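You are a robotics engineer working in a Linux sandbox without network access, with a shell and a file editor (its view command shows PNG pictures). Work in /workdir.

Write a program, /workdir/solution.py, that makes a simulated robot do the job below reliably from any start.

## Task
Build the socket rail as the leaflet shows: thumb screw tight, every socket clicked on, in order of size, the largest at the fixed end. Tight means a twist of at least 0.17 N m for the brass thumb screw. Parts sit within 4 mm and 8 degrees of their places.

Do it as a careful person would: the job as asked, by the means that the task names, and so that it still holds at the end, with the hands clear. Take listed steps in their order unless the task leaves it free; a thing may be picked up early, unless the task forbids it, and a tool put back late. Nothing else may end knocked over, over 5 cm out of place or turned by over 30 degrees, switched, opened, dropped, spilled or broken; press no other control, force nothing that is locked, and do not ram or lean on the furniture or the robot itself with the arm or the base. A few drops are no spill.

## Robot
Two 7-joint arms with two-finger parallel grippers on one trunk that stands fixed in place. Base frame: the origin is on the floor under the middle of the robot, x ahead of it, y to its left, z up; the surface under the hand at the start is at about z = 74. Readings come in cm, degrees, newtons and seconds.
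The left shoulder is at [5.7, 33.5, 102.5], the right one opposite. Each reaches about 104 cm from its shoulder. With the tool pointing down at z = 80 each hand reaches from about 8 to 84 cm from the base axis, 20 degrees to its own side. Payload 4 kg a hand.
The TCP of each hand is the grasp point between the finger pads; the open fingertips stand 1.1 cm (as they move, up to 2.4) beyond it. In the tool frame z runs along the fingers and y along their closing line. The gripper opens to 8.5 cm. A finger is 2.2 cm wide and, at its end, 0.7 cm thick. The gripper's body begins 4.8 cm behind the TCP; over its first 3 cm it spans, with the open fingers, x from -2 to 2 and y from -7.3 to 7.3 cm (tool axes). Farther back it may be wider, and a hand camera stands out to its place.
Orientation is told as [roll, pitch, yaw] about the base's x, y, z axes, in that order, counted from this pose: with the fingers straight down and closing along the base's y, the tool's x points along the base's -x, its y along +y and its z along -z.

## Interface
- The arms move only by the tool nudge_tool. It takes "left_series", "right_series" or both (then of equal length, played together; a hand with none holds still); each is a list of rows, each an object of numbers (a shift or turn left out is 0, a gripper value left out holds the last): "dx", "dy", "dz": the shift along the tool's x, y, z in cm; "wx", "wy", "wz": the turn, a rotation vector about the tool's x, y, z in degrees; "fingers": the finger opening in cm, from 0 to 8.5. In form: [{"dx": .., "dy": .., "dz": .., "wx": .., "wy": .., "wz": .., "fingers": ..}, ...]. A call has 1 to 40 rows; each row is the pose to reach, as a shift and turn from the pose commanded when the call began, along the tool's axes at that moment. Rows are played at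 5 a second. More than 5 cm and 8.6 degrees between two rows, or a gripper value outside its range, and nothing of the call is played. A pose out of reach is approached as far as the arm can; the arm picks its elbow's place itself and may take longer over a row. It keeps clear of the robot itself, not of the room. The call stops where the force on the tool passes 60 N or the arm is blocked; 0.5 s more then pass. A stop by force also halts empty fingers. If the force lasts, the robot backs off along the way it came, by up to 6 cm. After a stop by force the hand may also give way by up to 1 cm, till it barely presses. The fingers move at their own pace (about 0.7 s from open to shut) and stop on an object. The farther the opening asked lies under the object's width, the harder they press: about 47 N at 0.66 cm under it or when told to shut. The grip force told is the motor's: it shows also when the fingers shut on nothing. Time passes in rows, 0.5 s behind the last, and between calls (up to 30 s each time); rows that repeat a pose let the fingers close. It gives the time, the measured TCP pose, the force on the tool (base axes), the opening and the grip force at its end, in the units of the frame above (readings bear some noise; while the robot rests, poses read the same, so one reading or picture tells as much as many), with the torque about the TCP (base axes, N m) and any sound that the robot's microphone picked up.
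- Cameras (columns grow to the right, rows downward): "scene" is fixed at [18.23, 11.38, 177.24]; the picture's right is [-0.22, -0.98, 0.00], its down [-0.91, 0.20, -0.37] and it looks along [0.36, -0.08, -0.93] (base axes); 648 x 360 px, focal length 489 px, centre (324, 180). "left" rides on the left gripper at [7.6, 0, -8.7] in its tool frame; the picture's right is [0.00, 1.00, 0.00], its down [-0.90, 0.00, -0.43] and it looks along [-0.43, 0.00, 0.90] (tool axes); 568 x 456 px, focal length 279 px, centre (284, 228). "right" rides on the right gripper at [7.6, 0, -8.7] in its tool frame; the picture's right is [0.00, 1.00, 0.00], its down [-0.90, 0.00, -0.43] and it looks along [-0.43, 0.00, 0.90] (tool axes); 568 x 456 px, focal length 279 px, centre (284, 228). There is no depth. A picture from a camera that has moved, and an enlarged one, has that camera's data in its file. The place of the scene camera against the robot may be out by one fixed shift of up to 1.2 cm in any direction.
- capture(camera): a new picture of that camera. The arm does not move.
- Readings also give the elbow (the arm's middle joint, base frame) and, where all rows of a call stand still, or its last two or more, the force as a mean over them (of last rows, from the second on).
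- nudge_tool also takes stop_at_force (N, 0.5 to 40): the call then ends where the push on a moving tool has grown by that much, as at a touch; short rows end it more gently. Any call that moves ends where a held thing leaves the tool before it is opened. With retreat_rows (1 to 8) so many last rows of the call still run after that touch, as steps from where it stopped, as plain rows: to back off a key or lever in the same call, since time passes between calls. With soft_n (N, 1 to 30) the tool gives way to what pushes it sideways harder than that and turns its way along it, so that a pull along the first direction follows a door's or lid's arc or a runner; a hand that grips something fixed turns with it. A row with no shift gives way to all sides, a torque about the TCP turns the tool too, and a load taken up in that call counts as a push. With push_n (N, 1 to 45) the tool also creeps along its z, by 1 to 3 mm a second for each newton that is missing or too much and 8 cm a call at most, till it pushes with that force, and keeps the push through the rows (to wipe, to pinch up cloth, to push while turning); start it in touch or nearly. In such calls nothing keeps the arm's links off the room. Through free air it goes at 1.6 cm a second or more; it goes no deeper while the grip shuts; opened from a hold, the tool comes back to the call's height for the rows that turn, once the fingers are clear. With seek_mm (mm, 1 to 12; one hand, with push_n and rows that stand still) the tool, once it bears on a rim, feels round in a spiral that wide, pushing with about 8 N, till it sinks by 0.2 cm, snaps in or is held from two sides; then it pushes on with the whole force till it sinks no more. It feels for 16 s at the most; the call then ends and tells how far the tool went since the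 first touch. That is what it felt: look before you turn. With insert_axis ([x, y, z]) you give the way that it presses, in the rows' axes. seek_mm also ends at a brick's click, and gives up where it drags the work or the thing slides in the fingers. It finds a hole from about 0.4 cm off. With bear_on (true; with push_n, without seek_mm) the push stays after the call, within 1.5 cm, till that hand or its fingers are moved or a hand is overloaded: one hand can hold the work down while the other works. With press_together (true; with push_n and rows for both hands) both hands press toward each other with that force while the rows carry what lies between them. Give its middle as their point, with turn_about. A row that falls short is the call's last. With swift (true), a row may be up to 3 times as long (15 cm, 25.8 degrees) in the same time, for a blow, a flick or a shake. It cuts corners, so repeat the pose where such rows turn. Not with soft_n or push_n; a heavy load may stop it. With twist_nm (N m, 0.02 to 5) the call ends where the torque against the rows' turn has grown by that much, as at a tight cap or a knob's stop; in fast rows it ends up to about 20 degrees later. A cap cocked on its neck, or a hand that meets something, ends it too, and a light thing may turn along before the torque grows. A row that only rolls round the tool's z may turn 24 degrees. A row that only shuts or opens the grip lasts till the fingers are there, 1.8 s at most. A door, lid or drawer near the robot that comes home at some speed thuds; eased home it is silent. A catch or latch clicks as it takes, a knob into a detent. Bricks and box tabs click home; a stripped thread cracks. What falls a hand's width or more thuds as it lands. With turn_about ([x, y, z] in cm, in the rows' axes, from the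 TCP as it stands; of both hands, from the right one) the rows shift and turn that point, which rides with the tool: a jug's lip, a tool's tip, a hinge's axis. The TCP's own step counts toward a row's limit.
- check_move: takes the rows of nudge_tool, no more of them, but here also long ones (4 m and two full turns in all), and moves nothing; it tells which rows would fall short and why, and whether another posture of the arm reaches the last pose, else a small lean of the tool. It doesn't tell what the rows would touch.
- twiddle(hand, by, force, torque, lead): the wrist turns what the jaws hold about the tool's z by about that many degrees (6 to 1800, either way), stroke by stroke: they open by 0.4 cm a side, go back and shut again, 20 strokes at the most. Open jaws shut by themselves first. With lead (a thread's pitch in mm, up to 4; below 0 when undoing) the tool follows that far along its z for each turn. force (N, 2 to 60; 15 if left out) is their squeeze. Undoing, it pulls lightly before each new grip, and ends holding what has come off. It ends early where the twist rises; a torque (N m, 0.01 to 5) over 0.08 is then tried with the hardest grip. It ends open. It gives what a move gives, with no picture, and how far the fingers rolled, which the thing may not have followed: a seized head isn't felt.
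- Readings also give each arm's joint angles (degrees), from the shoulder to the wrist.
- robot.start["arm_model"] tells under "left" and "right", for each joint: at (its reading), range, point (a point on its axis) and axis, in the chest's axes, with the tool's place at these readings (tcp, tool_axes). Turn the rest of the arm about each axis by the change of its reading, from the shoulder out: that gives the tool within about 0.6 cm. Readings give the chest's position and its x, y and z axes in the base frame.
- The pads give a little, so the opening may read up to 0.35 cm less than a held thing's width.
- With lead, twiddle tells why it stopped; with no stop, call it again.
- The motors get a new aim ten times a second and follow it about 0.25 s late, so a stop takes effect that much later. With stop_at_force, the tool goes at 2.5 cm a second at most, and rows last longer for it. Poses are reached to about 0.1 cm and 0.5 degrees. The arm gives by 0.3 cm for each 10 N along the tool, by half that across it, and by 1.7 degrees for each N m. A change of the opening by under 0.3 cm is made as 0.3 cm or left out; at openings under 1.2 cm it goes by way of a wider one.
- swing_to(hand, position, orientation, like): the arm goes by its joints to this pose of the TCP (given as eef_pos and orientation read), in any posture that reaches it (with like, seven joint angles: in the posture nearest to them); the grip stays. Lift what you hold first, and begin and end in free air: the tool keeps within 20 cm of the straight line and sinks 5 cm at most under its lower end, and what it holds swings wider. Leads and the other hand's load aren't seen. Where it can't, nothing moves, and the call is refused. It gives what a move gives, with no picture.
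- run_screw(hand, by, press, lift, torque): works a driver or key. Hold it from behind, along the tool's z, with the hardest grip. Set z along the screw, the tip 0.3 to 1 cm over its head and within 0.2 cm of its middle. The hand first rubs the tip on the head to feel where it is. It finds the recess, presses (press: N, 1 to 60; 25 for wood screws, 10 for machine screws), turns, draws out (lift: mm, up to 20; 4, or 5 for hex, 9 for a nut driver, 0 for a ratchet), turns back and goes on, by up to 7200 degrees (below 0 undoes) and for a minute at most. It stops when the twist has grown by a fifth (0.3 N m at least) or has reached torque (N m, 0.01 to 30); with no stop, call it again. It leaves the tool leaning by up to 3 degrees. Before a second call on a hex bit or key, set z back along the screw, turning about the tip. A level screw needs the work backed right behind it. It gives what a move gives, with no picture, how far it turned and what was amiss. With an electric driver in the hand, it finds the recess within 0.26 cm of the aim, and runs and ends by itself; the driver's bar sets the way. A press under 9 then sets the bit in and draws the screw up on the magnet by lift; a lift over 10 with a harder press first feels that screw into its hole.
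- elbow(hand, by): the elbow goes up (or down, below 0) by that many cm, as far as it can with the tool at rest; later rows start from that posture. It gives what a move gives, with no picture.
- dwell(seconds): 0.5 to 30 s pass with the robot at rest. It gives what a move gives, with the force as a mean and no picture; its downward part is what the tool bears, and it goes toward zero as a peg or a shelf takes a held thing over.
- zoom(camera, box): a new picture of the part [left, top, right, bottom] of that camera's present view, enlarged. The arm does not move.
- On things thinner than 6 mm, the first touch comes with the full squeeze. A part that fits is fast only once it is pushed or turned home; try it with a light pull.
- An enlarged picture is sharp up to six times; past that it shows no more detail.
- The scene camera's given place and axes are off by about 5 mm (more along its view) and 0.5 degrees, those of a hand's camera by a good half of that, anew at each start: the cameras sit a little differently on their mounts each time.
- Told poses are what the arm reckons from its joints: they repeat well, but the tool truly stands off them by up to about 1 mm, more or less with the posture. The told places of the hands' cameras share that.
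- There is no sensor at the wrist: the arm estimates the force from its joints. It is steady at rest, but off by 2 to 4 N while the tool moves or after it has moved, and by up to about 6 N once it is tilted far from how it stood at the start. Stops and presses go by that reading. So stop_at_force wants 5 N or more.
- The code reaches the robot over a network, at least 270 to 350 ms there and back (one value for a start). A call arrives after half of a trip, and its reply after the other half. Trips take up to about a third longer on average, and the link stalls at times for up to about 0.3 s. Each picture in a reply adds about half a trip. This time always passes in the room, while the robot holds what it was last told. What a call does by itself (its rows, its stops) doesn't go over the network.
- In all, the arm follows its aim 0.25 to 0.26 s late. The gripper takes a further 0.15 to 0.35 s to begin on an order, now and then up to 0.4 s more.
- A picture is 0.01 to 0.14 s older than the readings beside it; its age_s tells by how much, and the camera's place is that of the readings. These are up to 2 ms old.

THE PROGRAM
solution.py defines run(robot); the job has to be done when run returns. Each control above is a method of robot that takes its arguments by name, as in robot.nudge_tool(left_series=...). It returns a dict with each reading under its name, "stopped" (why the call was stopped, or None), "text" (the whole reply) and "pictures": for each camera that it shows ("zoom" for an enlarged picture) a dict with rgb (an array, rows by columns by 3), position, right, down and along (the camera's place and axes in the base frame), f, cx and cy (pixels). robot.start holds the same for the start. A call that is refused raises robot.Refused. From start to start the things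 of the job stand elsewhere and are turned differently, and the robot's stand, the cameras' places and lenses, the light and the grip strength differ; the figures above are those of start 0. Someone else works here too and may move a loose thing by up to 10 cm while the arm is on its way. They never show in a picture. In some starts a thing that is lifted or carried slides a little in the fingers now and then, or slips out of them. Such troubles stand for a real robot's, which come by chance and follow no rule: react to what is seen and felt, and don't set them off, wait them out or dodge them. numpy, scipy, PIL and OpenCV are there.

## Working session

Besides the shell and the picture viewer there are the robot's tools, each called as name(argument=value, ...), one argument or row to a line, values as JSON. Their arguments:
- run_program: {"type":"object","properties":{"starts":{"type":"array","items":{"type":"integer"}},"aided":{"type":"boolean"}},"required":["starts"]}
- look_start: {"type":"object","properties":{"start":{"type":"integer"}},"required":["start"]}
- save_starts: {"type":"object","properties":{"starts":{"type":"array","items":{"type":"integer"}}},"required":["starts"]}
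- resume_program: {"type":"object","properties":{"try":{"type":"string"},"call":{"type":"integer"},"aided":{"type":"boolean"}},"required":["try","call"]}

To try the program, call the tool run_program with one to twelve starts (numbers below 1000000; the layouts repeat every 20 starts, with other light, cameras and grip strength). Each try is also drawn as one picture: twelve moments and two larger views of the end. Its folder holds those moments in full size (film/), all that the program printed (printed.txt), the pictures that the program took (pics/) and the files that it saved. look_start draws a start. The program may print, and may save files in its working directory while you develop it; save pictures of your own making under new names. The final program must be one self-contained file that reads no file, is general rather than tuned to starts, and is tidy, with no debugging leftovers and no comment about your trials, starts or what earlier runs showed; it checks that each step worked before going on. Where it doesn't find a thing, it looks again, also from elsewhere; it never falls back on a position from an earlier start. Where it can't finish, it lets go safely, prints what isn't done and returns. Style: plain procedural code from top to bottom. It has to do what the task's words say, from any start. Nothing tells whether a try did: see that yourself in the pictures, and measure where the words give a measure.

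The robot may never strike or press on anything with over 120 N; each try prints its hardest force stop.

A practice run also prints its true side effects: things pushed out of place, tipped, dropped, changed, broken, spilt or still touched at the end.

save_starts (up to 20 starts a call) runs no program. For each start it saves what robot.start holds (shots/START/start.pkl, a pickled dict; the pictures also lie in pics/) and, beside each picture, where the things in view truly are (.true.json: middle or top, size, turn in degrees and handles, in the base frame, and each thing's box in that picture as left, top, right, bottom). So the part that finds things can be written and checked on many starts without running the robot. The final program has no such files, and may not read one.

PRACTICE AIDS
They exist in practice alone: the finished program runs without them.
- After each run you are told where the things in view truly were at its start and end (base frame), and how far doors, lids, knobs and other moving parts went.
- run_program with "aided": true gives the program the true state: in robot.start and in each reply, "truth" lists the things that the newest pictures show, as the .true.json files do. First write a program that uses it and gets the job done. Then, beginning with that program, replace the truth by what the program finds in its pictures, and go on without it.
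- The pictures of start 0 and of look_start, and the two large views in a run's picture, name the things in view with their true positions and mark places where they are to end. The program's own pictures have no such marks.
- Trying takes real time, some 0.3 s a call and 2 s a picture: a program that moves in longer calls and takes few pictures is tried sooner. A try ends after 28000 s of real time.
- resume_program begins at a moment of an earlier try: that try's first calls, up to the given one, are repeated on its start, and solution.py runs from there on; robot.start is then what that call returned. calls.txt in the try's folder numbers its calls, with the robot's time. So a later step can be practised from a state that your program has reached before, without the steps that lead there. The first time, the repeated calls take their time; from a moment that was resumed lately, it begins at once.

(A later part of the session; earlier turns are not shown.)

resume_program(
  try="014_start39",
  call=872,
)

```text
start 39: the program ran to its end; ended at 2039 s after 14 calls; force stops 0; side effects: none; picture: runs/015_start39/film.png
truly, at the start (base frame, cm): red rail clip middle [59.4, 4.9, 76.4], turned -15.0 degrees; red rail clip middle [69.0, -1.8, 76.4], turned 77.0 degrees; red rail clip middle [61.4, -28.4, 76.4], turned 160.0 degrees; red rail clip middle [74.4, -35.1, 76.1], turned -58.0 degrees; red rail clip middle [64.4, 11.8, 76.4], turned 96.0 degrees; red rail clip middle [60.4, -14.5, 76.4], turned -83.0 degrees; red rail clip middle [81.4, -23.4, 75.1], turned 93.0 degrees; red rail clip middle [67.8, -24.0, 76.4], turned -75.0 degrees; black rail stop middle [55.0, -23.0, 76.3], turned 139.0 degrees; twenty-four millimetre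 impact socket middle [60.1, 27.7, 77.1], turned -99.0 degrees; twenty-two millimetre impact socket middle [70.8, 11.6, 77.1], turned -177.0 degrees; twenty-one millimetre impact socket middle [67.1, 39.8, 76.1], turned 47.0 degrees; nineteen millimetre impact socket middle [62.2, 20.1, 77.1], turned -90.0 degrees; seventeen millimetre impact socket middle [60.5, 35.8, 76.5], turned 78.0 degrees; fifteen millimetre impact socket middle [72.9, 17.8, 76.4], turned 5.0 degrees; thirteen millimetre impact socket middle [59.9, 10.8, 76.4], turned 176.0 degrees
truly, at the end (base frame, cm): red rail clip middle [54.3, 15.3, 77.1], turned -91.0 degrees; red rail clip middle [54.2, -3.9, 77.1], turned -90.0 degrees; red rail clip middle [54.3, 19.1, 77.1], turned 89.0 degrees; red rail clip middle [54.3, 3.9, 77.1], turned 89.0 degrees; red rail clip middle [54.3, 11.5, 77.1], turned -91.0 degrees; red rail clip middle [54.3, -7.7, 77.1], turned -90.0 degrees; black rail stop middle [54.2, -10.9, 77.0], turned 90.0 degrees; twenty-four millimetre impact socket middle [54.3, 19.1, 79.0], turned 177.0 degrees; twenty-two millimetre impact socket middle [54.3, 15.3, 79.0], turned 179.0 degrees; twenty-one millimetre impact socket middle [54.3, 11.5, 79.0], turned 91.0 degrees; nineteen millimetre impact socket middle [54.3, 7.7, 79.0], turned 177.0 degrees; seventeen millimetre impact socket middle [54.3, 3.9, 79.0], turned 86.0 degrees; fifteen millimetre impact socket middle [54.2, 0.1, 79.0], turned 89.0 degrees; thirteen millimetre impact socket middle [59.9, 10.8, 76.4], turned 176.0 degrees; ten millimetre impact socket middle [73.3, 25.2, 76.3], turned 128.0 degrees; brass thumb screw middle [54.2, -10.9, 77.7], turned -125.0 degrees
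start [54.09  0.08 82.69] [ -0.2  -0.2 134.4] F [ 1.5 -1.1  7.4] M [0.14 0.47 0.25] w 2.49 False
fw [54.09  0.07 82.67] [ -0.3  -0.2 136.3] F [ 2.6 -0.1  6.1] M [0.06 0.41 0.2 ] w 2.49 False
over [54.13  0.04 84.82] [ 0.1 -0.3 89.9] F [1.5 0.1 0.9] M [-0.03  0.44 -0.01] w 1.28 False
[54.19  0.05 83.35]
touch [54.21  0.01 84.08] [ 0.1 -0.3 90. ] F [ 1.2 -1.6  0.8] M [0.31 0.38 0.18] w 1.28 False
10 [54.19  0.01 83.89] [-0.2  0.  90. ] F [-0.2 -0.7  9.1] M [0.13 0.41 0.24] w 1.28 False
15 [54.21 -0.02 83.83] [-0.3 -0.1 90.1] F [-0.9  0.7 14.5] M [0.24 0.45 0.25] w 1.28 False
20 [54.23 -0.04 83.74] [-0.4  0.  90.1] F [-1.   0.5 20.2] M [0.39 0.48 0.22] w 1.28 False
25 [54.23 -0.   83.63] [-0.6  0.1 90.1] F [-1.   0.  24.7] M [0.44 0.48 0.22] w 1.28 False
30 [54.24 -0.02 83.62] [-0.8  0.2 90.1] F [-1.4  0.2 30.3] M [0.48 0.5  0.25] w 1.33 False
35 [54.27 -0.03 83.26] [-0.5  0.3 90.1] F [-1.2  1.3 34.9] M [0.3  0.93 0.12] w 1.28 True
up [53.77  0.36 86.99] [ 0.3 -0.3 90.1] F [ 1.7  0.8 -0.3] M [-0.16  0.29 -0.05] w 1.28 True
```

```bash
cd /workdir && cat src/p05* src/p06*
```

```text
# ---------------------------------------------------------------- fitting shapes to pictures

LEVEL = (0, 0, 0, 1e5, 1e5, 0, 1e4)
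NARROWING = [0.4, 0.3, 0.25, 0.2, 0.15, 0.1, 0.08, 0.06]


def seen_edges(view, part, every=1):
    """The edge points of a part that a view shows, and how each moves with the part's pose."""
    shape, M = part['shape'], stretched(part)
    edges = shape['edges'][::every]
    ray = np.linalg.solve(M, view['eye'] - part['p']) - edges[:, :3]
    front1, front2 = (edges[:, 6:9] * ray).sum(1) > 0, (edges[:, 9:12] * ray).sum(1) > 0
    keep = (front1 ^ front2) | (front1 & front2 & (edges[:, 12] > 0))
    edges, ray, contour = edges[keep], ray[keep], (front1 ^ front2)[keep]
    normals = shape['planes'][..., :3].transpose(0, 2, 1)
    rate = ray @ normals + 1e-9
    reach = -(edges[:, :3] @ normals + shape['planes'][:, None, :, 3] + 0.004) / rate
    enter, leave = np.where(rate < 0, reach, -9).max(2), np.where(rate > 0, reach, 9).min(2)
    points = edges[:, :3] @ M.T + part['p']
    pixels, depth = project(view, points)
    keep = ~((enter < leave) & (leave > 0)).any(0)
    keep &= sample(view['clear'], pixels) > 0.99
    edges, points, pixels, depth = edges[keep], points[keep], pixels[keep], depth[keep]
    outline = (contour & ~(enter < leave).any(0))[keep]
    across = unit(np.cross(points - view['eye'], edges[:, 3:6] @ M.T))
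    across *= np.where((across * ((edges[:, 6:9] + edges[:, 9:12]) @ M.T)).sum(1) < 0, -1, 1)[:, None]
    normal = across @ view['axes'][:2].T
    size = np.linalg.norm(normal, axis=1, keepdims=True)
    across = across / size
    widening = (across * ((edges[:, :3] * [1, 1, 0]) @ part['Q'].T)).sum(1)
    moves = np.c_[across, np.cross(points - part['p'], across), widening]
    return {'pixels': pixels, 'normal': normal / size, 'cm': depth / view['f'], 'outline': outline, 'moves': moves}


def mask_gaps(view, part, seen, reach):
    """How far outside each outline point the border of the part's colour lies."""
    gaps = -sample(border_map(view, part['colour']), seen['pixels']) * seen['cm']
    return gaps, seen['outline'] / (1 + (gaps / np.where(gaps > 0, reach / 2, reach)) ** 2)


def edge_gaps(view, part, seen, reach):
    """How far outside each edge point the picture has an edge, and how clear that is."""
    step = max(0.5, reach / seen['cm'].mean() / 12)
    half = max(5, int(reach / seen['cm'].mean() / step) + 2)
    offsets = np.arange(-half, half + 1) * step
    pixels = seen['pixels'][:, None] + offsets[:, None] * seen['normal'][:, None]
    across = sample(view['soft'], pixels)
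    change = across[:, 2:] - across[:, :-2]
    strength = np.linalg.norm(change, axis=2) / (step ** 0.5 * (across.mean((1, 2))[:, None] + 25))
    if part['colour']:
        border = sample(border_map(view, part['colour']), pixels[:, 1:-1])
        leaving = (np.gradient(border, axis=1) > 0) * np.exp(-(border * seen['cm'][:, None] / 0.15) ** 2)
        strength *= np.where(seen['outline'][:, None], 0.15 + 0.85 * leaving, 1)
    peak = np.zeros(strength.shape, bool)
    peak[:, 1:-1] = (strength[:, 1:-1] > strength[:, :-2]) & (strength[:, 1:-1] >= strength[:, 2:])
    best = (peak * np.sqrt(strength) * np.exp(-(offsets[1:-1] / offsets[-1]) ** 2)).argmax(1)
    best = np.clip(best, 1, strength.shape[1] - 2)
    index = np.arange(len(best))
    before, top, after = (strength[index, best + k] for k in (-1, 0, 1))
    shift = np.clip((after - before) / (2 * (2 * top - before - after) + 1e-6), -0.5, 0.5)
    gaps = (offsets[best + 1] + shift * step) * seen['cm']
    clear = peak[index, best] * top ** 2 / (top ** 2 + 0.07 ** 2)
    return gaps, clear / (1 + (gaps / np.maximum(reach / 3, 0.6 * seen['cm'])) ** 2)


def fit(views, part, reaches, coarse=False, held=(0, 0, 0, 0, 0, 0, 1e4), slack=0.02):
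    """Moves a part until its edges lie on the pictures' edges.

    held tells how firmly shift, turn and width are to stay; each view may give by about slack.
    The result's 'match' is the share of the outline that was found, 'detail' that of the inner edges.
    """
    part = dict(part)
    count = 7 + 2 * len(views)
    prior = np.r_[held, np.full(count - 7, (0.003 / slack) ** 2)]
    moved = np.zeros(count)
    for reach in reaches:
        H, g, outer, inner = np.diag(prior + 2e-3), -prior * moved, [], []
        for k, view in enumerate(views):
            own = slice(7 + 2 * k, 9 + 2 * k)
            view = dict(view, eye=view['eye'] - moved[own] @ view['axes'][:2])
            seen = seen_edges(view, part, 3 if coarse else 1)
            if seen['outline'].sum() < 4:
                continue
            gaps, weights = (mask_gaps if coarse else edge_gaps)(view, part, seen, reach)
            outer.append(weights[seen['outline']].mean())
            inner.append(weights[~seen['outline']].sum() / (1 + (~seen['outline']).sum()))
            weights = weights * np.where(seen['outline'], 1, 0.6 if reach < 0.09 else 0.1) / seen['outline'].sum()
            J = np.zeros((len(gaps), count))
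            J[:, :7], J[:, own] = seen['moves'], seen['normal']
            H += (J.T * weights) @ J
            g += J.T @ (weights * gaps)
        step = np.linalg.solve(H, g)
        step /= max(1, np.linalg.norm(step[3:6]) / 0.35)
        moved += step
        part.update(p=part['p'] + step[:3], Q=turn(np.degrees(step[3:6])) @ part['Q'],
                    wide=part.get('wide', 1) + step[6], give=moved[7:],
                    match=np.mean(outer) if outer else 0.0, detail=np.mean(inner) if inner else 0.0)
    return part


# ---------------------------------------------------------------- finding things in pictures

def calibrate(views):
    """The pose at which a camera sees the pads of its open fingers, in the tool's axes."""
    views = [dict(view, eye=MOUNT, axes=MOUNT_AXES, clear=np.ones_like(view['clear'])) for view in views]
    pads = {'Q': np.eye(3), 'colour': None, 'shape': pad_shape(8.52)}
    shifts = np.vstack([np.zeros(3), np.eye(3) * 0.3, np.eye(3) * -0.3, block((-0.3, 0.3), (-0.2, 0.2), (-0.3, 0.3))])
    tries = [fit(views, dict(pads, p=shift), [0.3, 0.3, 0.2, 0.2, 0.1, 0.1, 0.05], held=(0, 0, 0, 3, 3, 3, 1e4), slack=1e-4)
             for shift in shifts]
    return fit(views, max(tries, key=lambda t: t['match']), [0.05, 0.04, 0.03, 0.03], slack=1e-4)


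def find_rail(views):
    """The rail's pose: the long blue bar, with the dark cap at one end."""
    grid = np.stack(np.meshgrid(np.arange(25, 85, 0.2), np.arange(-55, 55, 0.2), [BOARD_HEIGHT + 1.1]), -1)[:, :, 0]
    seen, blue = 0, 0
    for view in views:
        pixels = project(view, grid)[0]
        seen = seen + sample(view['clear'], pixels)
        blue = blue + sample(view['clear'] * colour_mask(view, 'blue'), pixels)
    count, labels = cv2.connectedComponents(cv2.morphologyEx(np.uint8(blue > 0.5 * seen + 0.1), cv2.MORPH_CLOSE, disc(4)))
    if count < 2:
        return None
    points = grid[labels == 1 + np.bincount(labels.ravel())[1:].argmax()]
    centre = points.mean(0)
    along = np.linalg.svd(points - centre, full_matrices=False)[2][0]
    low, high = np.percentile((points - centre) @ along, (0.2, 99.8))
    if abs(high - low - RAIL_LENGTH) > 3:
        return None
    shade = [np.median([brightness(view)[tuple(np.int32(pixel[::-1]))] for view in views
                        for pixel in project(view, centre + along * end[:, None])[0]
                        if sample(view['clear'], pixel[None])[0] > 0.99] or [1])
             for end in (low - np.array([0.4, 0.8, 1.2]), high + np.array([0.4, 0.8, 1.2]))]
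    along, start = (along, low) if shade[1] < shade[0] else (-along, -high)
    rail = {'p': centre + along * start - 1.1 * Z, 'Q': turn(Z, heading(along)), 'colour': None, 'shape': SHAPES['rail']}
    rail = max((fit(views, dict(rail, p=rail['p'] + shift), [0.6, 0.5, 0.4, 0.3, 0.3, 0.2], held=LEVEL, slack=0.005)
                for shift in (0, 0.4 * along, -0.4 * along, 0.5 * Z, -0.5 * Z)), key=lambda t: t['match'])
    return rail if rail['match'] > 0.25 else None


def on_bench(*pieces):
    return [placed(world['rail'], piece) for piece in pieces]


def hull_of(views, colour, voxels, accounted):
    """Which voxels the views agree to be of a colour that nothing known accounts for."""
    votes, vetoes, seen = np.zeros((3, len(voxels)))
    for view, taken in zip(views, accounted):
        if 'bench' not in view['maps']:
            open_view = silhouette(view, on_bench(TABLE)) & ~silhouette(view, on_bench(*LEAFLET)) & (view['clear'] > 0)
            things = np.uint8(sum(colour_mask(view, name) for name in ('red', 'dark', 'brass', 'blue')) > 0)
            things = cv2.dilate(things, disc(0.2 * view['f'] / (view['eye'][2] - BOARD_HEIGHT)))
            view['maps']['bench'] = open_view, open_view & (things == 0)
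        open_view, bare = view['maps']['bench']
        own = open_view & colour_mask(view, colour) & ~taken
        found = sample(np.float32(np.dstack([own, bare, open_view])), project(view, voxels)[0])
        votes, vetoes, seen = votes + found[:, 0], vetoes + found[:, 1], seen + found[:, 2]
    return (votes > np.maximum(0.45 * seen, min(1.5, len(views) - 0.5))) & (vetoes < 0.2 * seen)


def orientations(kind, usual):
    """Starting turns for a fit: the ways in which a kind usually lies, or all the others."""
    if kind == 'socket':
        lists = [(0, 0, 0)] + [(a, 90, 0) for a in range(0, 180, 36)], [(a, 50, 0) for a in range(0, 360, 60)]
    elif kind == 'screw':
        lists = ([(a, 90, 0) for a in range(0, 360, 45)],
                 [(0, 0, 0), (0, 180, 0)] + [(a, b, 0) for a in range(0, 360, 60) for b in (50, 130)])
    else:
        lists = ([(a, 0, 0) for a in range(0, 180, 45)],
                 [(a, b, c) for a in range(0, 360, 45) for b in (40, 95, 135) for c in (0, 90)]
                 + [(a, 180, 0) for a in range(0, 180, 45)])
    return Rotation.from_euler('ZYZ', lists[not usual], degrees=True).as_matrix()


def best_shape(views, kinds, seed):
    """The part of one of the kinds whose outline best fits the colour around a seed."""
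    shown = [view for view in views if sample(view['clear'], project(view, seed + block((-1, 1), (-1, 1), (0,)))[0]).min() > 0]
    shown = sorted(shown or views, key=lambda view: np.linalg.norm(view['eye'] - seed) / view['f'])[:4]
    tries = []
    for usual in (True, False):
        for kind in kinds:
            held = (0, 0, 0, 0.01, 0.01, 0.01, 0.05 if kind == 'socket' else 1e4)
            for Q in orientations(kind, usual):
                part = dict(new_part(kind, seed, Q), shape=SHAPES['screw head' if kind == 'screw' else kind], held=held)
                tries.append(fit(shown, part, [1.0, 0.7, 0.5, 0.4], True, held, 0.002))
        tries = [t for t in tries if 0.7 < t['wide'] < 1.35 and np.linalg.norm(middle(t) - seed) < 2.5]
        tries = sorted(tries, key=lambda t: -t['match'])
        leaders = [t for kind in kinds for t in [t for t in tries if t['kind'] == kind][:2 if usual else 5]]
        leaders = [fit(shown, t, [0.4, 0.3, 0.3, 0.25, 0.2, 0.2], True, t['held'], 0.005) for t in leaders]
        best = max(leaders, key=lambda t: t['match'], default=None)
        if best and best['match'] > 0.82:
            break
    return best and dict(best, shape=SHAPES[best['kind']], views=shown)


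def hex_end_up(part, views):
    """The socket turned so that its z points to the end with the printed size, and whether that is clear."""
    sides, heights = ring(SOCKET_RADIUS, 0, 60), np.arange(0.45, 3.4, 0.1)
    light = np.zeros(len(heights))
    for view in views:
        points = placed(part, sides[:, None] + heights[:, None] * Z)
        facing = (unit(view['eye'] - points[:, 15]) * unit(sides @ part['Q'].T)).sum(1) > 0.25
        pixels = project(view, points[facing])[0]
        shade = sample(brightness(view), pixels)
        printed = np.clip(shade - np.median(shade[:, 9:21], axis=1, keepdims=True) - 0.1, 0, 0.2)
        light += (printed * sample(view['clear'], pixels).min(1, keepdims=True)).sum(0)
    ends = light[:8].sum(), light[-8:].sum()
    if ends[0] > ends[1]:
        part = dict(part, p=placed(part, HEIGHTS['socket'] * Z), Q=part['Q'] @ turn(X, 180))
    return part, max(ends) > 1 + 3 * min(ends)


def new_lump(colour, centre, points, volume):
    """Something of a colour whose kind and pose are not known."""
    points = ((points - centre)[:, None] + block((-0.3, 0.3), (-0.3, 0.3), (0.2,))).reshape(-1, 3)
    return {'kind': 'lump', 'name': 'lump', 'colour': colour, 'p': centre, 'Q': np.eye(3),
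            'shape': {'pieces': [points]}, 'volume': volume}


def find_parts(views, centre, radius, sharp):
    """What lies loose within radius of a place. What is not told in sharp views stays a 'lump' of its colour."""
    pitch = 0.4
    span = np.arange(-radius, radius, pitch)
    ground = np.stack(np.meshgrid(centre[0] + span, centre[1] + span, world['rail']['p'][2:], indexing='ij'), -1)[:, :, 0]
    on_table = (ground - world['rail']['p']) @ world['rail']['Q']
    inside = ((on_table > TABLE.min(0) + 2) & (on_table < TABLE.max(0) - 2))[..., :2].all(2)
    inside &= np.linalg.norm((ground - centre)[..., :2], axis=2) < radius
    cells = np.repeat(np.argwhere(inside), 15, 0)
    voxels = ground[tuple(cells.T)] + np.tile(np.arange(15) * pitch - 0.9, inside.sum())[:, None] * Z
    free = clearance(height_map(0, loose=False), voxels) > 0.15
    cells, voxels = cells[free], voxels[free]
    known = on_bench(END_CAP) + [piece for part in world['mounted'] for piece in pieces_of(part)]
    accounted = [silhouette(view, known, 0.3) for view in views]
    found = []
    for colour, least in (('red', 1.5), ('brass', 0.8), ('dark', 2.0)):
        alive = np.flatnonzero(hull_of(views, colour, voxels, accounted))
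        for _ in range(20):
            thickness = np.zeros(inside.shape)
            np.add.at(thickness, tuple(cells[alive].T), 1)
            peak = np.unravel_index(ndimage.gaussian_filter(thickness, 1.8).argmax(), inside.shape)
            apart = np.linalg.norm(cells[alive] - peak, axis=1) * pitch
            if (apart < 1.7).sum() * pitch ** 3 < least:
                break
            seed = voxels[alive[apart < 1.7]].mean(0)
            part = sharp and best_shape(views, [kind for kind in COLOURS if COLOURS[kind] == colour], seed)
            if part and part['match'] > 0.5:
                alive = alive[apart > 1.2]
                accounted = [taken | silhouette(view, pieces_of(part), 0.25) for view, taken in zip(views, accounted)]
                alive = alive[hull_of(views, colour, voxels[alive], accounted)]
            else:
                part = new_lump(colour, seed, voxels[alive[apart < 2.8]], (apart < 2.8).sum() * pitch ** 3)
                alive = alive[apart > 2.8]
            found.append(part)
    return found


def sharpen(part):
    """A roughly posed part, fitted closely to the edges in its views; a lump if that stays in doubt."""
    kind, views = part['kind'], part['views']
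    starts = [part]
    if kind == 'screw':
        level = frame(part['Q'][:, 2] * [1, 1, 0] + 1e-6 * X, Z)
        starts += [new_part(kind, middle(part), turn(Z, a + b) @ level) for a in (0, 180) for b in (-14, 0, 14)]
        starts = [dict(start, colour=None) for start in starts]
    held = (0, 0, 0, 0, 0, 0, 0 if kind == 'socket' else 1e4)
    part = max((fit(views, start, [0.3, 0.25, 0.2, 0.15, 0.12, 0.1, 0.08, 0.08], held=held, slack=0.03)
                for start in starts), key=lambda t: t['match'])
    sure = part['match'] > 0.5
    if kind == 'socket':
        part, legible = hex_end_up(part, views)
        misfit = np.abs(SOCKET_WIDTHS - 2 * SOCKET_RADIUS * part['wide'])
        part.update(name=STEPS[10 + misfit.argmin()], wide=SOCKET_WIDTHS[misfit.argmin()] / (2 * SOCKET_RADIUS))
        sure = sure and legible and misfit.min() < 0.055
    if not sure:
        return new_lump(COLOURS[kind], middle(part), np.vstack(pieces_of(part)), 10)
    z = Z if tilt_of(part) < 4 else part['Q'][:, 2]
    y = part['Q'][:, 1] if kind in ('clip', 'stop') else np.cross(Z, z) + 1e-3 * Y
    return dict(new_part(kind, middle(part), frame(z, y), part['wide']), name=part['name'], match=part['match'])
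```

```bash
cd /workdir && cat src/p07* src/p08*
```

```text
# ---------------------------------------------------------------- getting about

def height_map(margin, loose=True, without=None):
    """The height of the bench and of all that stands on it, each thing widened by margin."""
    if world['rail'] is None:
        return np.full((2000, 1400), BOARD_HEIGHT + 5, np.float32)
    pieces = on_bench(BOARD, LOADING_BLOCK, END_CAP, HOLDER, SIDE_WALL, *PROFILE, *NEST, *LEAFLET)
    for part in world['mounted'] + (world['parts'] if loose else []):
        if part is not without:
            pieces += pieces_of(part)
    heights = np.full((2000, 1400), world['rail']['p'][2] - BOARD_THICKNESS, np.float32)
    for piece in sorted(pieces, key=lambda piece: piece[:, 2].max()):
        outline = cv2.convexHull(np.int32((piece[:, :2] + [0, 100]) * 80))
        cv2.fillConvexPoly(heights, outline, piece[:, 2].max(), shift=3)
        cv2.polylines(heights, [outline], True, piece[:, 2].max(), max(1, int(20 * margin)), shift=3)
    return heights


def clearance(heights, points):
    """How far points lie above a height map."""
    column = np.clip(points[..., 0] * 10 + 0.5, 0, 1399).astype(int)
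    row = np.clip(points[..., 1] * 10 + 1000.5, 0, 1999).astype(int)
    return points[..., 2] - heights[row, column]


def surface_points(pieces, spacing):
    """Points all over six-sided pieces."""
    points = []
    for piece in pieces:
        steps = [np.linspace(0, 1, 2 + int(np.linalg.norm(piece[k] - piece[0]) / spacing)) for k in (4, 2, 1)]
        shares = block(*steps)
        shares = shares[(shares % 1 == 0).any(1)]
        weights = np.abs(1 - block((0, 1), (0, 1), (0, 1))[:, None] - shares).prod(2)
        points.append(weights.T @ piece)
    return np.vstack(points)


def posed(points, p, Q):
    """Points of the tool at each of several poses."""
    return points @ Q.transpose(0, 2, 1) + p[:, None]


def arm_room(hand, q, heights):
    """For each posture, the least room of wrist, forearm and elbow over the bench and from the robot itself."""
    p, _, places, _ = forward(hand, q)
    share = np.linspace(0, 1, 5)[:, None]
    wrist, elbow = places[:, None, 5], places[:, None, 3]
    links = np.concatenate([wrist + share * (elbow - wrist), wrist + 0.4 * (p[:, None] - wrist)], 1)
    shell = 5.5 * np.vstack([ring(1, 0, 8), -Z])
    room = clearance(heights, links[:, :, None] + shell).min((1, 2))
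    other = HANDS[hand == 'left']
    far_p, _, far, _ = forward(other, world['parked'][other])
    far = np.vstack([far[0, 5] + share * (far[0, 3] - far[0, 5]), far[0, 5] + share * (far_p - far[0, 5])])
    links = np.concatenate([links, p[:, None]], 1)
    apart = np.linalg.norm(links[:, :, None] - far, axis=3).min((1, 2)) - 20
    from_trunk = np.linalg.norm(np.maximum(np.abs(links[..., :2]) - [0, 20], 0), axis=2)
    from_trunk = (from_trunk - np.interp(links[..., 2], (106, 116), (29, 22)))[:, [0, 5, 6]].min(1)
    return np.where(np.minimum(apart, from_trunk) > 0, room, -100)


def reachable(hand, p, Q, heights):
    """For each pose the most natural posture with room for the arm, and whether there is one."""
    q, good = np.zeros((len(p), 7)), np.zeros(len(p), bool)
    for swivel in (0, 20, -25, 40):
        todo = np.flatnonzero(~good)
        if len(todo):
            q[todo], usable = postures(hand, p[todo], Q[todo], swivel)
            for refused in world['refused']:
                usable &= np.abs(q[todo] - refused)[:, :6].max(1) > 12
            good[todo] = usable & (arm_room(hand, q[todo], heights) > 1)
    return q, good


def hand_points(hand):
    """Points all over the hand and what it may hold, in the tool's axes."""
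    points = surface_points(gripper_pieces(reading(hand, 'grip_width')) + WRIST_PIECES, 1.5)
    return np.vstack([points] + (pieces_of(world['held']) if world['held'] else []))


def can_swing(hand, q_from, q_to, points, heights):
    """Whether the joints' direct way keeps the tool near the straight line, and hand and arm clear."""
    q = np.linspace(q_from, q_to, 3 + int(np.abs(q_to - q_from).max() / 4))
    p, Q = forward(hand, q)[:2]
    off = p - np.linspace(p[0], p[-1], len(p))
    return (np.abs(off).max() < 12 and -2.5 < off[:, 2].min() and off[:, 2].max() < (3 if world['held'] else 12)
            and clearance(heights, posed(points, p, Q)).min() > 1.0 and arm_room(hand, q, heights).min() > -1)


def travel(hand, p, Q, q):
    """Takes the tool to a pose and posture along a low path that clears everything."""
    heights, points = np.maximum(height_map(2.0), BOARD_HEIGHT + 2.8), hand_points(hand)
    start, q_start = tool(hand)[0], reading(hand, 'joint angles')
    count = 3 + int(max(distance(p, start) / 2, np.abs(q - q_start).max() / 6))
    share = np.linspace(0, 1, count)[:, None]
    seeds = q_start + share * (q - q_start)
    line = start + share * (p - start)
    home = unit(np.array([45, SIDE[hand] * 15, 95]) - line) * np.sin(np.pi * share) ** 0.5
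    routes = []
    for path in [line + pull * home for pull in (0, 6, 14, 24)] + [forward(hand, seeds)[0]]:
        (joints, usable), lift = inverse(hand, path, None, seeds), 0
        for _ in range(3):
            lack = 2.0 - clearance(heights, posed(points, *forward(hand, joints)[:2])).min(1)
            lift = lift + ndimage.maximum_filter1d(np.maximum(lack, 0), 3)
            joints, usable = inverse(hand, path + lift[:, None] * Z, None, joints)
        if usable[1:-1].all() and (arm_room(hand, joints, heights)[1:-1] > -1).all():
            routes.append((lift.max() + 2 * len(routes), joints, lift))
    if not routes:
        world['refused'].append(q)
        raise Setback(f'the {hand} arm has no clear way')
    _, joints, lift = min(routes, key=lambda route: route[0])
    stations = [(*[v[0] for v in forward(hand, j)[:2]], j) for j in joints]
    for k, (end, axes, posture) in ((0, (*tool(hand), q_start)), (-1, (p, Q, q))):
        over, usable = inverse(hand, (end + lift[k] * Z)[None], axes[None], posture[None])
        if usable[0] and np.abs(over[0] - posture).max() < 25:
            stations[k] = end + lift[k] * Z, axes, over[0]
    stations = [station for station in stations if abs(station[2][5]) > 10] + [(p, Q, q)]
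    k = -1
    while k < len(stations) - 1:
        now = reading(hand, 'joint angles')
        k = next((j for j in range(len(stations) - 1, k + 1, -1) if can_swing(hand, now, stations[j][2], points, heights)), k + 1)
        if k == len(stations) - 1 or np.abs(stations[k][2] - now).max() > 0.5:
            swing(hand, *stations[k])


def go(hand, p, Q):
    q, good = reachable(hand, p[None], Q[None], height_map(2.0))
    if not good[0]:
        raise Setback(f'the {hand} arm cannot reach {p.round(1)}')
    travel(hand, p, Q, q[0])


def make_way_for(hand):
    """Parks the other arm at its own side."""
    other = HANDS[hand == 'left']
    spot = np.array([27.0, SIDE[other] * 36, 102])
    if np.linalg.norm(tool(other)[0] - spot) > 1:
        go(other, spot, pointing_down(SIDE[other] * 135))
        world['parked'][other] = reading(other, 'joint angles')


def vantage_points(hand, place, count, distance=24.0):
    """Poses and postures from which the hand's camera sees a place from well different sides."""
    aim = unit(MOUNT_AXES[2] - 0.12 * MOUNT_AXES[1])
    rays = np.array([turn(Z, a) @ turn(Y, b) @ -Z for a in range(0, 360, 30) for b in (12, 26, 40)])
    upright = np.array([pointing_down(yaw) for yaw in range(0, 360, 30)])
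    rays, upright = np.repeat(rays, len(upright), 0), np.tile(upright, (len(rays), 1, 1))
    lean = np.cross(upright @ aim, rays)
    lean = unit(lean) * np.degrees(np.arccos(np.clip((upright @ aim * rays).sum(1, keepdims=True), -1, 1)))
    Q = turn(lean) @ upright
    p = place - distance * rays - Q @ MOUNT
    heights = height_map(2.0)
    good = (np.linalg.norm(lean, axis=1) < 42) & (clearance(heights, posed(hand_points(hand), p, Q)).min(1) > 3)
    good &= clearance(heights, place - rays[:, None] * np.arange(9, distance, 2)[:, None]).min(1) > 0
    p, Q, rays = p[good], Q[good], rays[good]
    q, good = reachable(hand, p, Q, heights)
    p, Q, q, rays = p[good], Q[good], q[good], rays[good]
    chosen, last = [], reading(hand, 'joint angles')
    while len(q) and len(chosen) < count:
        spread = np.degrees(np.arccos(np.clip(rays @ rays[chosen].T, -1, 1))).min(1, initial=42)
        chosen.append((spread - 0.06 * np.abs(q - last).max(1) + 25 * (rays[:, 2] < -0.8) * (not chosen)).argmax())
        last = q[chosen[-1]]
    return [(p[k], Q[k], q[k]) for k in chosen]


# ---------------------------------------------------------------- looking

def calibrate_camera(hand):
    set_fingers(hand, 8.5)
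    for x, y, yaw in ((30, 22, 45), (33, 14, 90), (32, 28, 135)):
        go(hand, np.array([x, SIDE[hand] * y, BOARD_HEIGHT + 15]), pointing_down(SIDE[hand] * yaw))
        p, Q = tool(hand)
        pads = calibrate([close_view(hand, p + Q @ [0, side * 4.6, -0.5], 2.4) for side in (1, -1)])
        if pads['match'] > 0.65:
            world['pads'][hand] = pads
            return
    raise Setback(f'the {hand} camera does not show its fingers clearly')


def survey_views(stations):
    views = []
    for hand in HANDS:
        make_way_for(hand)
        set_fingers(hand, 8.5)
        for x, y, yaw in stations:
            go(hand, np.array([x, SIDE[hand] * y, BOARD_HEIGHT + 31]), pointing_down(SIDE[hand] * yaw))
            views.append(wide_view(hand))
    return views


NEAR_STATIONS = ((48, 30, 90), (62, 30, 90), (62, 8, 90), (46, 8, 90))
FAR_STATIONS = ((30, 12, 90), (38, 30, 180), (50, 5, 180), (55, 12, 30), (58, 33, 30))


def look_from_around(hand, place, radius, count=3):
    make_way_for(hand)
    set_fingers(hand, 8.5)
    views = []
    for p, Q, q in vantage_points(hand, place, count):
        travel(hand, p, Q, q)
        views.append(close_view(hand, place, radius))
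    return views


def hand_for(place):
    return 'left' if place[1] > 0 else 'right'


def still_there(part, views):
    """Whether the views show a part's edges where the map has it."""
    in_front = [[piece for other in world['mounted'] for piece in pieces_of(other)
                 if distance(middle(other), view['eye']) < distance(middle(part), view['eye'])] for view in views]
    views = [dict(view, clear=view['clear'] * ~silhouette(view, pieces, 0.1)) for view, pieces in zip(views, in_front)]
    seen = fit(views, dict(part, colour=None), NARROWING[2:], held=(0.01, 0.01, 0.01, 1e3, 1e3, 1e3, 1e4), slack=0.01)
    return seen['match'] > 0.55


def look_at(place):
    """Brings the map up to date around a place."""
    views = look_from_around(hand_for(place), place, 8)
    found = [part if part['kind'] == 'lump' else sharpen(part) for part in find_parts(views, place, 7, True)]
    found = [part for part in found if distance(middle(part)[:2], place[:2]) < (4.5 if part['kind'] == 'lump' else 6)]
    kept = []
    for old in world['parts']:
        if not any(alike(old, new) and 'lump' != new['kind'] for new in found):
            if distance(middle(old)[:2], place[:2]) > 4.5 or (old['kind'] != 'lump' and still_there(old, views)):
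                kept.append(old)
    world['parts'] = [new for new in found if not any(alike(old, new) for old in kept)] + kept


def alike(a, b):
    """Whether two entries of the map stand for the same thing."""
    rough = 'lump' in (a['kind'], b['kind'])
    return a['colour'] == b['colour'] and distance(middle(a)[:2], middle(b)[:2]) < (2.6 if rough else 1.5)


def survey(views):
    """Maps the whole bench roughly; what is known closely stays if it still shows."""
    lumps = find_parts(views, placed(world['rail'], [14, -5, 0]), 65, False)
    known = [part for part in world['parts'] if part['kind'] != 'lump' and any(alike(part, lump) for lump in lumps)]
    world['parts'] = known + [lump for lump in lumps if not any(alike(part, lump) for part in known)]


def missing():
    return Counter(STEPS) - Counter(part['name'] for part in world['parts'] + world['mounted'])


def take_stock():
    """Looks at one lump after the other, then all over the bench, until every part is known."""
    for stations in (None, NEAR_STATIONS, FAR_STATIONS + NEAR_STATIONS):
        if stations:
            views = survey_views(stations)
            if stations is not NEAR_STATIONS:
                world['parts'] = []
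            survey(views)
        place, tried = np.array([60, -60, 0]), []
        while missing():
            lumps = [part for part in world['parts'] if part['kind'] == 'lump'
                     and sum(distance(part['p'], other) < 3 for other in tried) < 2]
            if not lumps:
                break
            place = min(lumps, key=lambda lump: distance(lump['p'], place) + 100 * (lump['volume'] < 5))['p']
            tried.append(place)
            look_at(place)
        else:
            world['parts'] = [part for part in world['parts'] if part['kind'] != 'lump']
            return


def locate_rail():
    """Finds the rail and the lumps in wide pictures, then measures the rail's two ends closely."""
    for stations in (NEAR_STATIONS, FAR_STATIONS + NEAR_STATIONS):
        views = survey_views(stations)
        world['rail'] = find_rail(views)
        if world['rail']:
            break
    else:
        raise Setback('the rail is not to be seen')
    survey(views)
    ends = placed(world['rail'], [[RAIL_LENGTH - 1, 0, 1], [0, 0, 1]])
    views = look_from_around('left', ends[0], 5, 2) + look_from_around('right', ends[1], 5, 3)
    world['rail'] = fit(views, world['rail'], [0.3, 0.25, 0.2, 0.15, 0.1, 0.08, 0.06], held=LEVEL, slack=0.03)


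def refit(hand, part, hidden_by=()):
    """A part as one close picture shows it, given that it rests where it was thought to; None if it doesn't."""
    view = close_view(hand, middle(part), 4)
    view['clear'] *= ~silhouette(view, [piece for other in hidden_by for piece in pieces_of(other)], 0.1)
    held = (0.01, 0.01, 0.3, 1e3, 1e3, 0.01 if part['kind'] != 'socket' else 1e3, 1e4)
    for colour, least in ((part['colour'], 0.45), (None, 0.55))[part['kind'] == 'screw':]:
        seen = fit([view], dict(part, colour=colour), NARROWING, held=held, slack=0.001)
        if seen['match'] > least - 0.1 * (part['kind'] == 'screw') and distance(middle(seen), middle(part)) < 0.6:
            return dict(seen, colour=part['colour'])


def refit_held(hand):
    """Measures anew how the held part sits in the fingers."""
    held = world['held']
    view = close_view(hand, middle(carried(held, *tool(hand))), 3.5)
    p, Q = view['tool']
    border_map(view, held['colour'])
    view = dict(view, eye=(view['eye'] - p) @ Q, axes=view['axes'] @ Q)
    shifted, turned = (0.002, 1, 0.002, 10, 10, 10, 1e4), (0.002, 1, 0.002, 1, 0.002, 1, 1e4)
    colour = None if held['kind'] == 'screw' else held['colour']
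    tries = []
    for degrees in (0, -7, 7, -15, 15, -26, 26):
        swung = carried(relative(held, middle(held), np.eye(3)), middle(held), turn(Y, degrees))
        for start in (swung, fit([view], swung, [1.0, 0.7, 0.5, 0.4, 0.3, 0.2], True, shifted, 0.001)):
            for freedom in (shifted, turned):
                seen = fit([view], dict(start, colour=colour), NARROWING[1:], held=freedom, slack=0.001)
                tries.append((seen['match'] - 0.04 * (angle(seen['Q'][:, 2], held['Q'][:, 2]) > 0.5), seen))
    match, seen = max(tries, key=lambda t: t[0])
    if match < 0.45:
        raise Setback(f'the {held["name"]} does not sit in the fingers as it should')
    world['held'] = dict(seen, colour=held['colour'])
```

```bash
cd /workdir && cat src/p09* src/p10*
```

```text
# ---------------------------------------------------------------- choosing grips
# A hold is a part in the tool's axes. A goal tells where and how tilted a part may be set down.

HOVER, LEANS = 6.5, (-47, 68)
PAD_SPOTS = ((0, 1.3), (0, 0.9), (0.4, 0.9), (-0.4, 0.9), (0, 0.5), (0.3, 0.5), (-0.3, 0.5), (0.6, 0.5), (-0.6, 0.5))
ALL_ROUND = [turn(Z, a) @ Y for a in range(0, 180, 15)]


def grips_of(part):
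    """Where a part can be pinched by its faces: spot and closing axis in its own axes, width, and a penalty."""
    grips = {'clip': [(1.85, Y, 1.24, 0), (1.85, X, 1.24, 0.3), (0.9, X, 3.8, 2), (1.0, Y, 2.8, 2)],
             'stop': [(1.85, Y, 2.4, 0), (1.85, X, 2.2, 0.3), (0.9, X, 2.7, 1.5), (1.0, Y, 2.8, 2)],
             'screw': [(3.8, y, 2.44, 0) for y in ALL_ROUND] + [(1.4, y, 0.58, 2) for y in ALL_ROUND] + [(2.2, Z, 4.4, 3)],
             'socket': [(2.3, y, 2 * SOCKET_RADIUS * part['wide'], 0) for y in ALL_ROUND] + [(1.9, Z, 3.8, 3)]}
    return [(height * Z, *rest) for height, *rest in grips[part['kind']]]


def rough_grips(part):
    """Pinches of a part as a whole, from any side."""
    corners, centre = np.vstack(pieces_of(part)), middle(part)
    grips = []
    for axis in (turn(Z, a) @ turn(X, b) @ Y for a in range(0, 180, 15) for b in (-25, 0, 25)):
        low, high = np.sort((corners - centre) @ axis)[[0, -1]]
        spot = np.linalg.solve(stretched(part), centre + axis * (low + high) / 2 - part['p'])
        grips.append((spot, axis @ part['Q'], high - low, high - low))
    return grips


def tool_for(hold, part):
    """The tool's pose at which what it holds has the part's pose."""
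    Q = part['Q'] @ hold['Q'].T
    return part['p'] - Q @ hold['p'], Q


def way_out(Q):
    """The steepest direction in which the fingers can slide off a part."""
    y = Q[..., 1]
    return unit(Z - y * y[..., 2:])


def strain(Q, leans=LEANS):
    """How awkward the tool's attitude is near the bench."""
    lean, slope = np.degrees(np.arctan2(Q[2, 0], -Q[2, 2])), np.degrees(np.arcsin(np.clip(Q[2, 1], -1, 1)))
    if not leans[0] < lean < leans[1] or abs(slope) > 42:
        return np.inf
    return (lean / (60 if lean > 0 else 40)) ** 2 + (slope / 20) ** 2


def attitude_for(Q, tilt, now):
    """The easiest attitude of the tool that gives a part, held with the axes Q, a tilt; with None, the present one."""
    if tilt is None:
        return now
    if abs(Q[1, 2]) > 0.9:
        return pointing_down(0, 0 if tilt == 90 else 180)
    upright = np.degrees(np.arctan2(Q[0, 2], -Q[2, 2]))
    return min(pointing_down(0, upright + tilt), pointing_down(0, upright - tilt), key=strain)


@lru_cache
def gripper_points(opening):
    """Points on the fingers, and on the rest of the hand."""
    pieces = gripper_pieces(opening)
    return surface_points(pieces[:3] + pieces[5:8], 0.45), surface_points(pieces[3:5] + pieces[8:] + WRIST_PIECES, 1.2)


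def has_room(p, Q, openings, maps):
    """For each pose, whether fingers and hand clear the bench there and on the way out."""
    good = np.ones(len(p), bool)
    for rise, opening in [(0, w) for w in openings] + [(r, openings[-1]) for r in (1.5, 3)] + [(HOVER, 8.5)]:
        for points, heights, least in zip(gripper_points(opening), maps, (0.12, 0.5)):
            if good.any():
                at = p[good] + rise * way_out(Q[good])
                good[good] = clearance(heights, posed(points, at, Q[good])).min(1) > least
    return good


def clears_part(part, p, Q, width, opening):
    """Whether the fingers come to their place without touching the part."""
    points = [gripper_points(width + 0.3)[0] @ Q.T + p]
    points += [gripper_points(opening)[0] @ Q.T + p + rise * way_out(Q) for rise in (0, 0.7, 1.5, 2.5)]
    points = (np.vstack(points) - part['p']) @ np.linalg.inv(stretched(part)).T
    return depth_in(part['shape']['planes'], points[np.linalg.norm(points - 2 * Z, axis=1) < 3.5]).max(initial=-1) < -0.08


def hover_postures(hand, p, Q, heights):
    """The postures over the poses, and whether both pose and posture can be had."""
    q, good = reachable(hand, p + HOVER * way_out(Q), Q, heights)
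    if good.any():
        lower, usable = inverse(hand, p[good], Q[good], q[good])
        good[good] = usable & (lower[:, 3] > 22) & (np.abs(lower[:, 5]) > 10) & (arm_room(hand, lower, heights) > 1)
    return q, good


def placement(hand, hold, goal, maps, q_from):
    """The tool's pose that sets the held part down at the goal, and the posture over it; None if there is none."""
    attitude = attitude_for(hold['Q'], goal['tilt'], forward(hand, q_from)[1][0])
    Q = turn(np.outer(goal['yaws'], Z)) @ attitude
    if 'along' in goal:
        Q = Q[np.abs(Q @ hold['Q'][:, 0] @ goal['along']) > 0.9]
    if strain(attitude, goal.get('leans', LEANS)) > 9 or not len(Q) or not len(goal['spots']):
        return None
    foot = Q @ middle(hold)
    foot[:, 2] = (Q @ np.vstack(pieces_of(hold)).T)[:, 2].min(1)
    for spot in goal['spots']:
        p = spot - foot
        good = has_room(p, Q, (hold['width'], hold['opening']), maps)
        if goal['tilt'] == 90 and good.any():
            again = np.array([pointing_down(heading(z), 60) for z in Q @ hold['Q'][:, 2]])
            at = spot + 1.5 * Z - 1.2 * again[:, :, 2]
            good &= has_room(at, again, (4.5,), maps) & hover_postures(goal['next'], at, again, maps[1])[1]
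        if good.any():
            q, usable = hover_postures(hand, p[good], Q[good], maps[1])
            if usable.any():
                best = (np.abs(q - q_from) @ [1, 1, 2, 1, 1, 1, 0.3] + 1e4 * ~usable).argmin()
                return p[good][best], Q[good][best], q[best]


def maps_without(part):
    return height_map(0.2, without=part), height_map(0.9, without=part)


def plan_grip(hand, part, goal):
    """The best hold by which the hand can take a part and set it down at the goal; None if there is none."""
    maps, roomy = maps_without(part), height_map(0.55, without=part)
    ways = []
    for spot, axis, width, penalty in goal.get('grips') or grips_of(part):
        downward = np.cross(axis, np.cross(axis, Z + 1e-6 * X))
        for z in turn(np.outer(range(0, 360, 15), axis)) @ downward:
            for Q in (part['Q'] @ frame(z, axis), part['Q'] @ frame(z, -axis)):
                if strain(Q) < 9:
                    there = strain(attitude_for(Q.T @ part['Q'], goal['tilt'], Q), goal.get('leans', LEANS))
                    if there < 9:
                        ways.append((penalty + there + strain(Q), placed(part, spot), Q, width))
    if not ways:
        return None
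    axes = np.array([way[2] for way in ways])
    q, good = hover_postures(hand, np.array([way[1] for way in ways]) - 1.5 * axes[:, :, 2], axes, maps[1])
    options = []
    for k in np.flatnonzero(good):
        cost, centre, Q, width = ways[k]
        cost += abs(q[k, 6]) / 400 + abs(q[k, 2]) / 100
        for shift, depth in goal.get('pad spots', PAD_SPOTS):
            p = centre - Q @ [shift, 0, fingertip(width) - depth]
            for opening, penalty in ((width + 1.3, 0), (width + 0.6, 0.8)):
                cramped = clearance(roomy, gripper_points(opening)[0][::3] @ Q.T + p).min() < 0.12
                options.append((cost + penalty + 0.8 * abs(shift) - 0.7 * depth + 0.6 * cramped, k, p, opening))
    rejected = set()
    for cost, k, p, opening in sorted(options, key=lambda option: option[0]):
        _, _, Q, width = ways[k]
        if k in rejected or not has_room(p[None], Q[None], (width, opening), maps)[0]:
            continue
        if clears_part(part, p, Q, width, opening):
            hold = dict(relative(part, p, Q), hand=hand, width=width, opening=opening, posture=q[k], cost=cost,
                        rough=goal['tilt'] is None)
            if placement(hand, hold, goal, maps, q[k]):
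                return hold
            rejected.add(k)


def free_ground(hand, part, tilt):
    """The goal of setting a part down nearby, on level ground with nothing near that the hand reaches with ease."""
    heights = height_map(0, without=part)[::5, ::5]
    level = cv2.dilate(heights, disc(10)) - cv2.erode(heights, disc(6)) < 0.05
    rows, columns = np.nonzero(level)
    points = np.c_[columns / 2, rows / 2 - 100, heights[level]]
    reach = np.linalg.norm(points[:, :2] - world['arms'][hand]['point'][1, :2], axis=1)
    on_table = (points - world['rail']['p']) @ world['rail']['Q']
    points = points[((on_table > TABLE.min(0) + 18) & (on_table < TABLE.max(0) - 18))[:, :2].all(1)
                    & (points[:, 0] > 37) & (reach < 62) & (points[:, 2] < world['rail']['p'][2] + 0.1)]
    spots = []
    while len(points) and len(spots) < 12:
        spots.append(points[np.linalg.norm(points - middle(part), axis=1).argmin()])
        points = points[np.linalg.norm(points - spots[-1], axis=1) > 7]
    return {'spots': spots, 'yaws': range(0, 360, 30), 'tilt': tilt, 'next': hand,
            'grips': rough_grips(part) if tilt is None else None}


# ---------------------------------------------------------------- taking and setting down

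def forget(part):
    world['parts'] = [other for other in world['parts'] if other is not part]


def grasp(part, hold):
    """Closes the fingers on a part, having seen that it is still there. Returns the hold as it came out."""
    hand = hold['hand']
    world['place'] = middle(part)
    p, Q = tool_for(hold, part)
    make_way_for(hand)
    set_fingers(hand, 8.5)
    travel(hand, p + HOVER * way_out(Q), Q, hold['posture'])
    seen = refit(hand, part)
    if not seen:
        raise Setback(f'the {part["name"]} is not where it was')
    p, Q = tool_for(hold, seen)
    set_fingers(hand, hold['opening'])
    nudge(hand, p + 3 * way_out(Q), Q, stop_at_force=8)
    nudge(hand, p, Q, stop_at_force=8)
    if distance(tool(hand)[0], p) > 0.3:
        raise Setback(f'something is in the way of the fingers at the {part["name"]}')
    width = set_fingers(hand, 0)
    tolerance = hold['width'] - 0.4 if hold.get('rough') else 0.07 if part['kind'] == 'socket' else 0.2
    if abs(width - hold['width'] + 0.04 * max(0, hold['width'] - 2.6)) > tolerance:
        raise Setback(f'the fingers closed to {width} cm on the {part["name"]}')
    shift = (p - tool(hand)[0]) @ Q * [1, 0, 1]
    return dict(hold, p=hold['p'] + shift, width=width)


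def take(part, hold):
    world['held'] = grasp(part, hold)
    forget(part)
    p, Q = tool(hold['hand'])
    nudge(hold['hand'], p + 3.5 * way_out(Q), step=1.0)


def let_go(hand, opening):
    """Opens the fingers and draws them off upward."""
    world['held'] = None
    set_fingers(hand, opening)
    p, Q = tool(hand)
    nudge(hand, p + HOVER * way_out(Q), stop_at_force=20)


def carry_to(goal):
    """Brings the held part over its goal. Returns the tool's pose at the goal."""
    hold = world['held']
    hand = hold['hand']
    found = placement(hand, hold, goal, maps_without(None), reading(hand, 'joint angles'))
    if not found:
        raise Setback(f'there is no room to set the {hold["name"]} down')
    p, Q, q = found
    travel(hand, p + 5 * way_out(Q), Q, q)
    return p, Q


def set_down(goal):
    """Sets the held part down by touch and enters it in the map."""
    hold = world['held']
    hand = hold['hand']
    p, Q = carry_to(goal)
    part = carried(hold, p, Q)
    world['place'] = middle(part)
    nudge(hand, p + 1.0 * Z, Q, stop_at_force=8)
    touch = nudge(hand, p - 0.15 * Z, Q, step=0.3, stop_at_force=6)
    if tool(hand)[0][2] > p[2] + 0.9:
        raise Setback(f'something is in the way of the {hold["name"]}')
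    if touch['stopped']:
        nudge(hand, tool(hand)[0] + 0.1 * Z)
    world['parts'].insert(0, dict(part, Q=frame(Z, part['Q'][:, 1])) if goal['tilt'] == 0 else part)
    let_go(hand, hold['opening'])
    if goal['tilt'] != 0:
        look_at(middle(part))


def move(part, goal, hands):
    """Takes a part to a goal with the first hand that can; tells whether one could."""
    for hand in hands:
        hold = plan_grip(hand, part, goal)
        if hold:
            take(part, hold)
            set_down(goal)
            return True
    return False


def move_aside(part, hand):
    """Takes a part to free ground within the hand's reach, upright if that can be done in one go."""
    tilts = {'socket': (0, 90), 'screw': (90,)}.get(part['kind'], (0, 15, 30, 90))
    hands = sorted(HANDS, key=lambda other: other != hand_for(middle(part)))
    return any(move(part, free_ground(hand, part, tilt), hands) for tilt in tilts + (None,))


def make_handy(part, hand):
    """Moves a part to where it is easier to take, or else one of the parts that hem it in."""
    others = [other for other in world['parts'] if other['kind'] != 'lump' and distance(middle(other), middle(part)) < 9]
    for other in sorted(others, key=lambda other: distance(middle(other), middle(part))):
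        if move_aside(other, hand if other is part else hand_for(middle(other))):
            return
    raise Setback(f'there is no way to take the {part["name"]}')


def loose(name):
    parts = [part for part in world['parts'] if part['name'] == name]
    if not parts:
        raise Setback(f'the {name} is not to be found')
    return parts


def fetch(name, hand, goal):
    """Takes a part in a hold that suits the goal, standing it up or bringing it nearer first where that is needed."""
    for _ in range(6):
        plans = [(part, plan_grip(hand, part, goal)) for part in loose(name)]
        part, hold = min(plans, key=lambda plan: plan[1]['cost'] if plan[1] else 100 + tilt_of(plan[0]))
        if hold:
            return take(part, hold)
        make_handy(part, hand)
    raise Setback(f'the {name} does not come to lie well')
```

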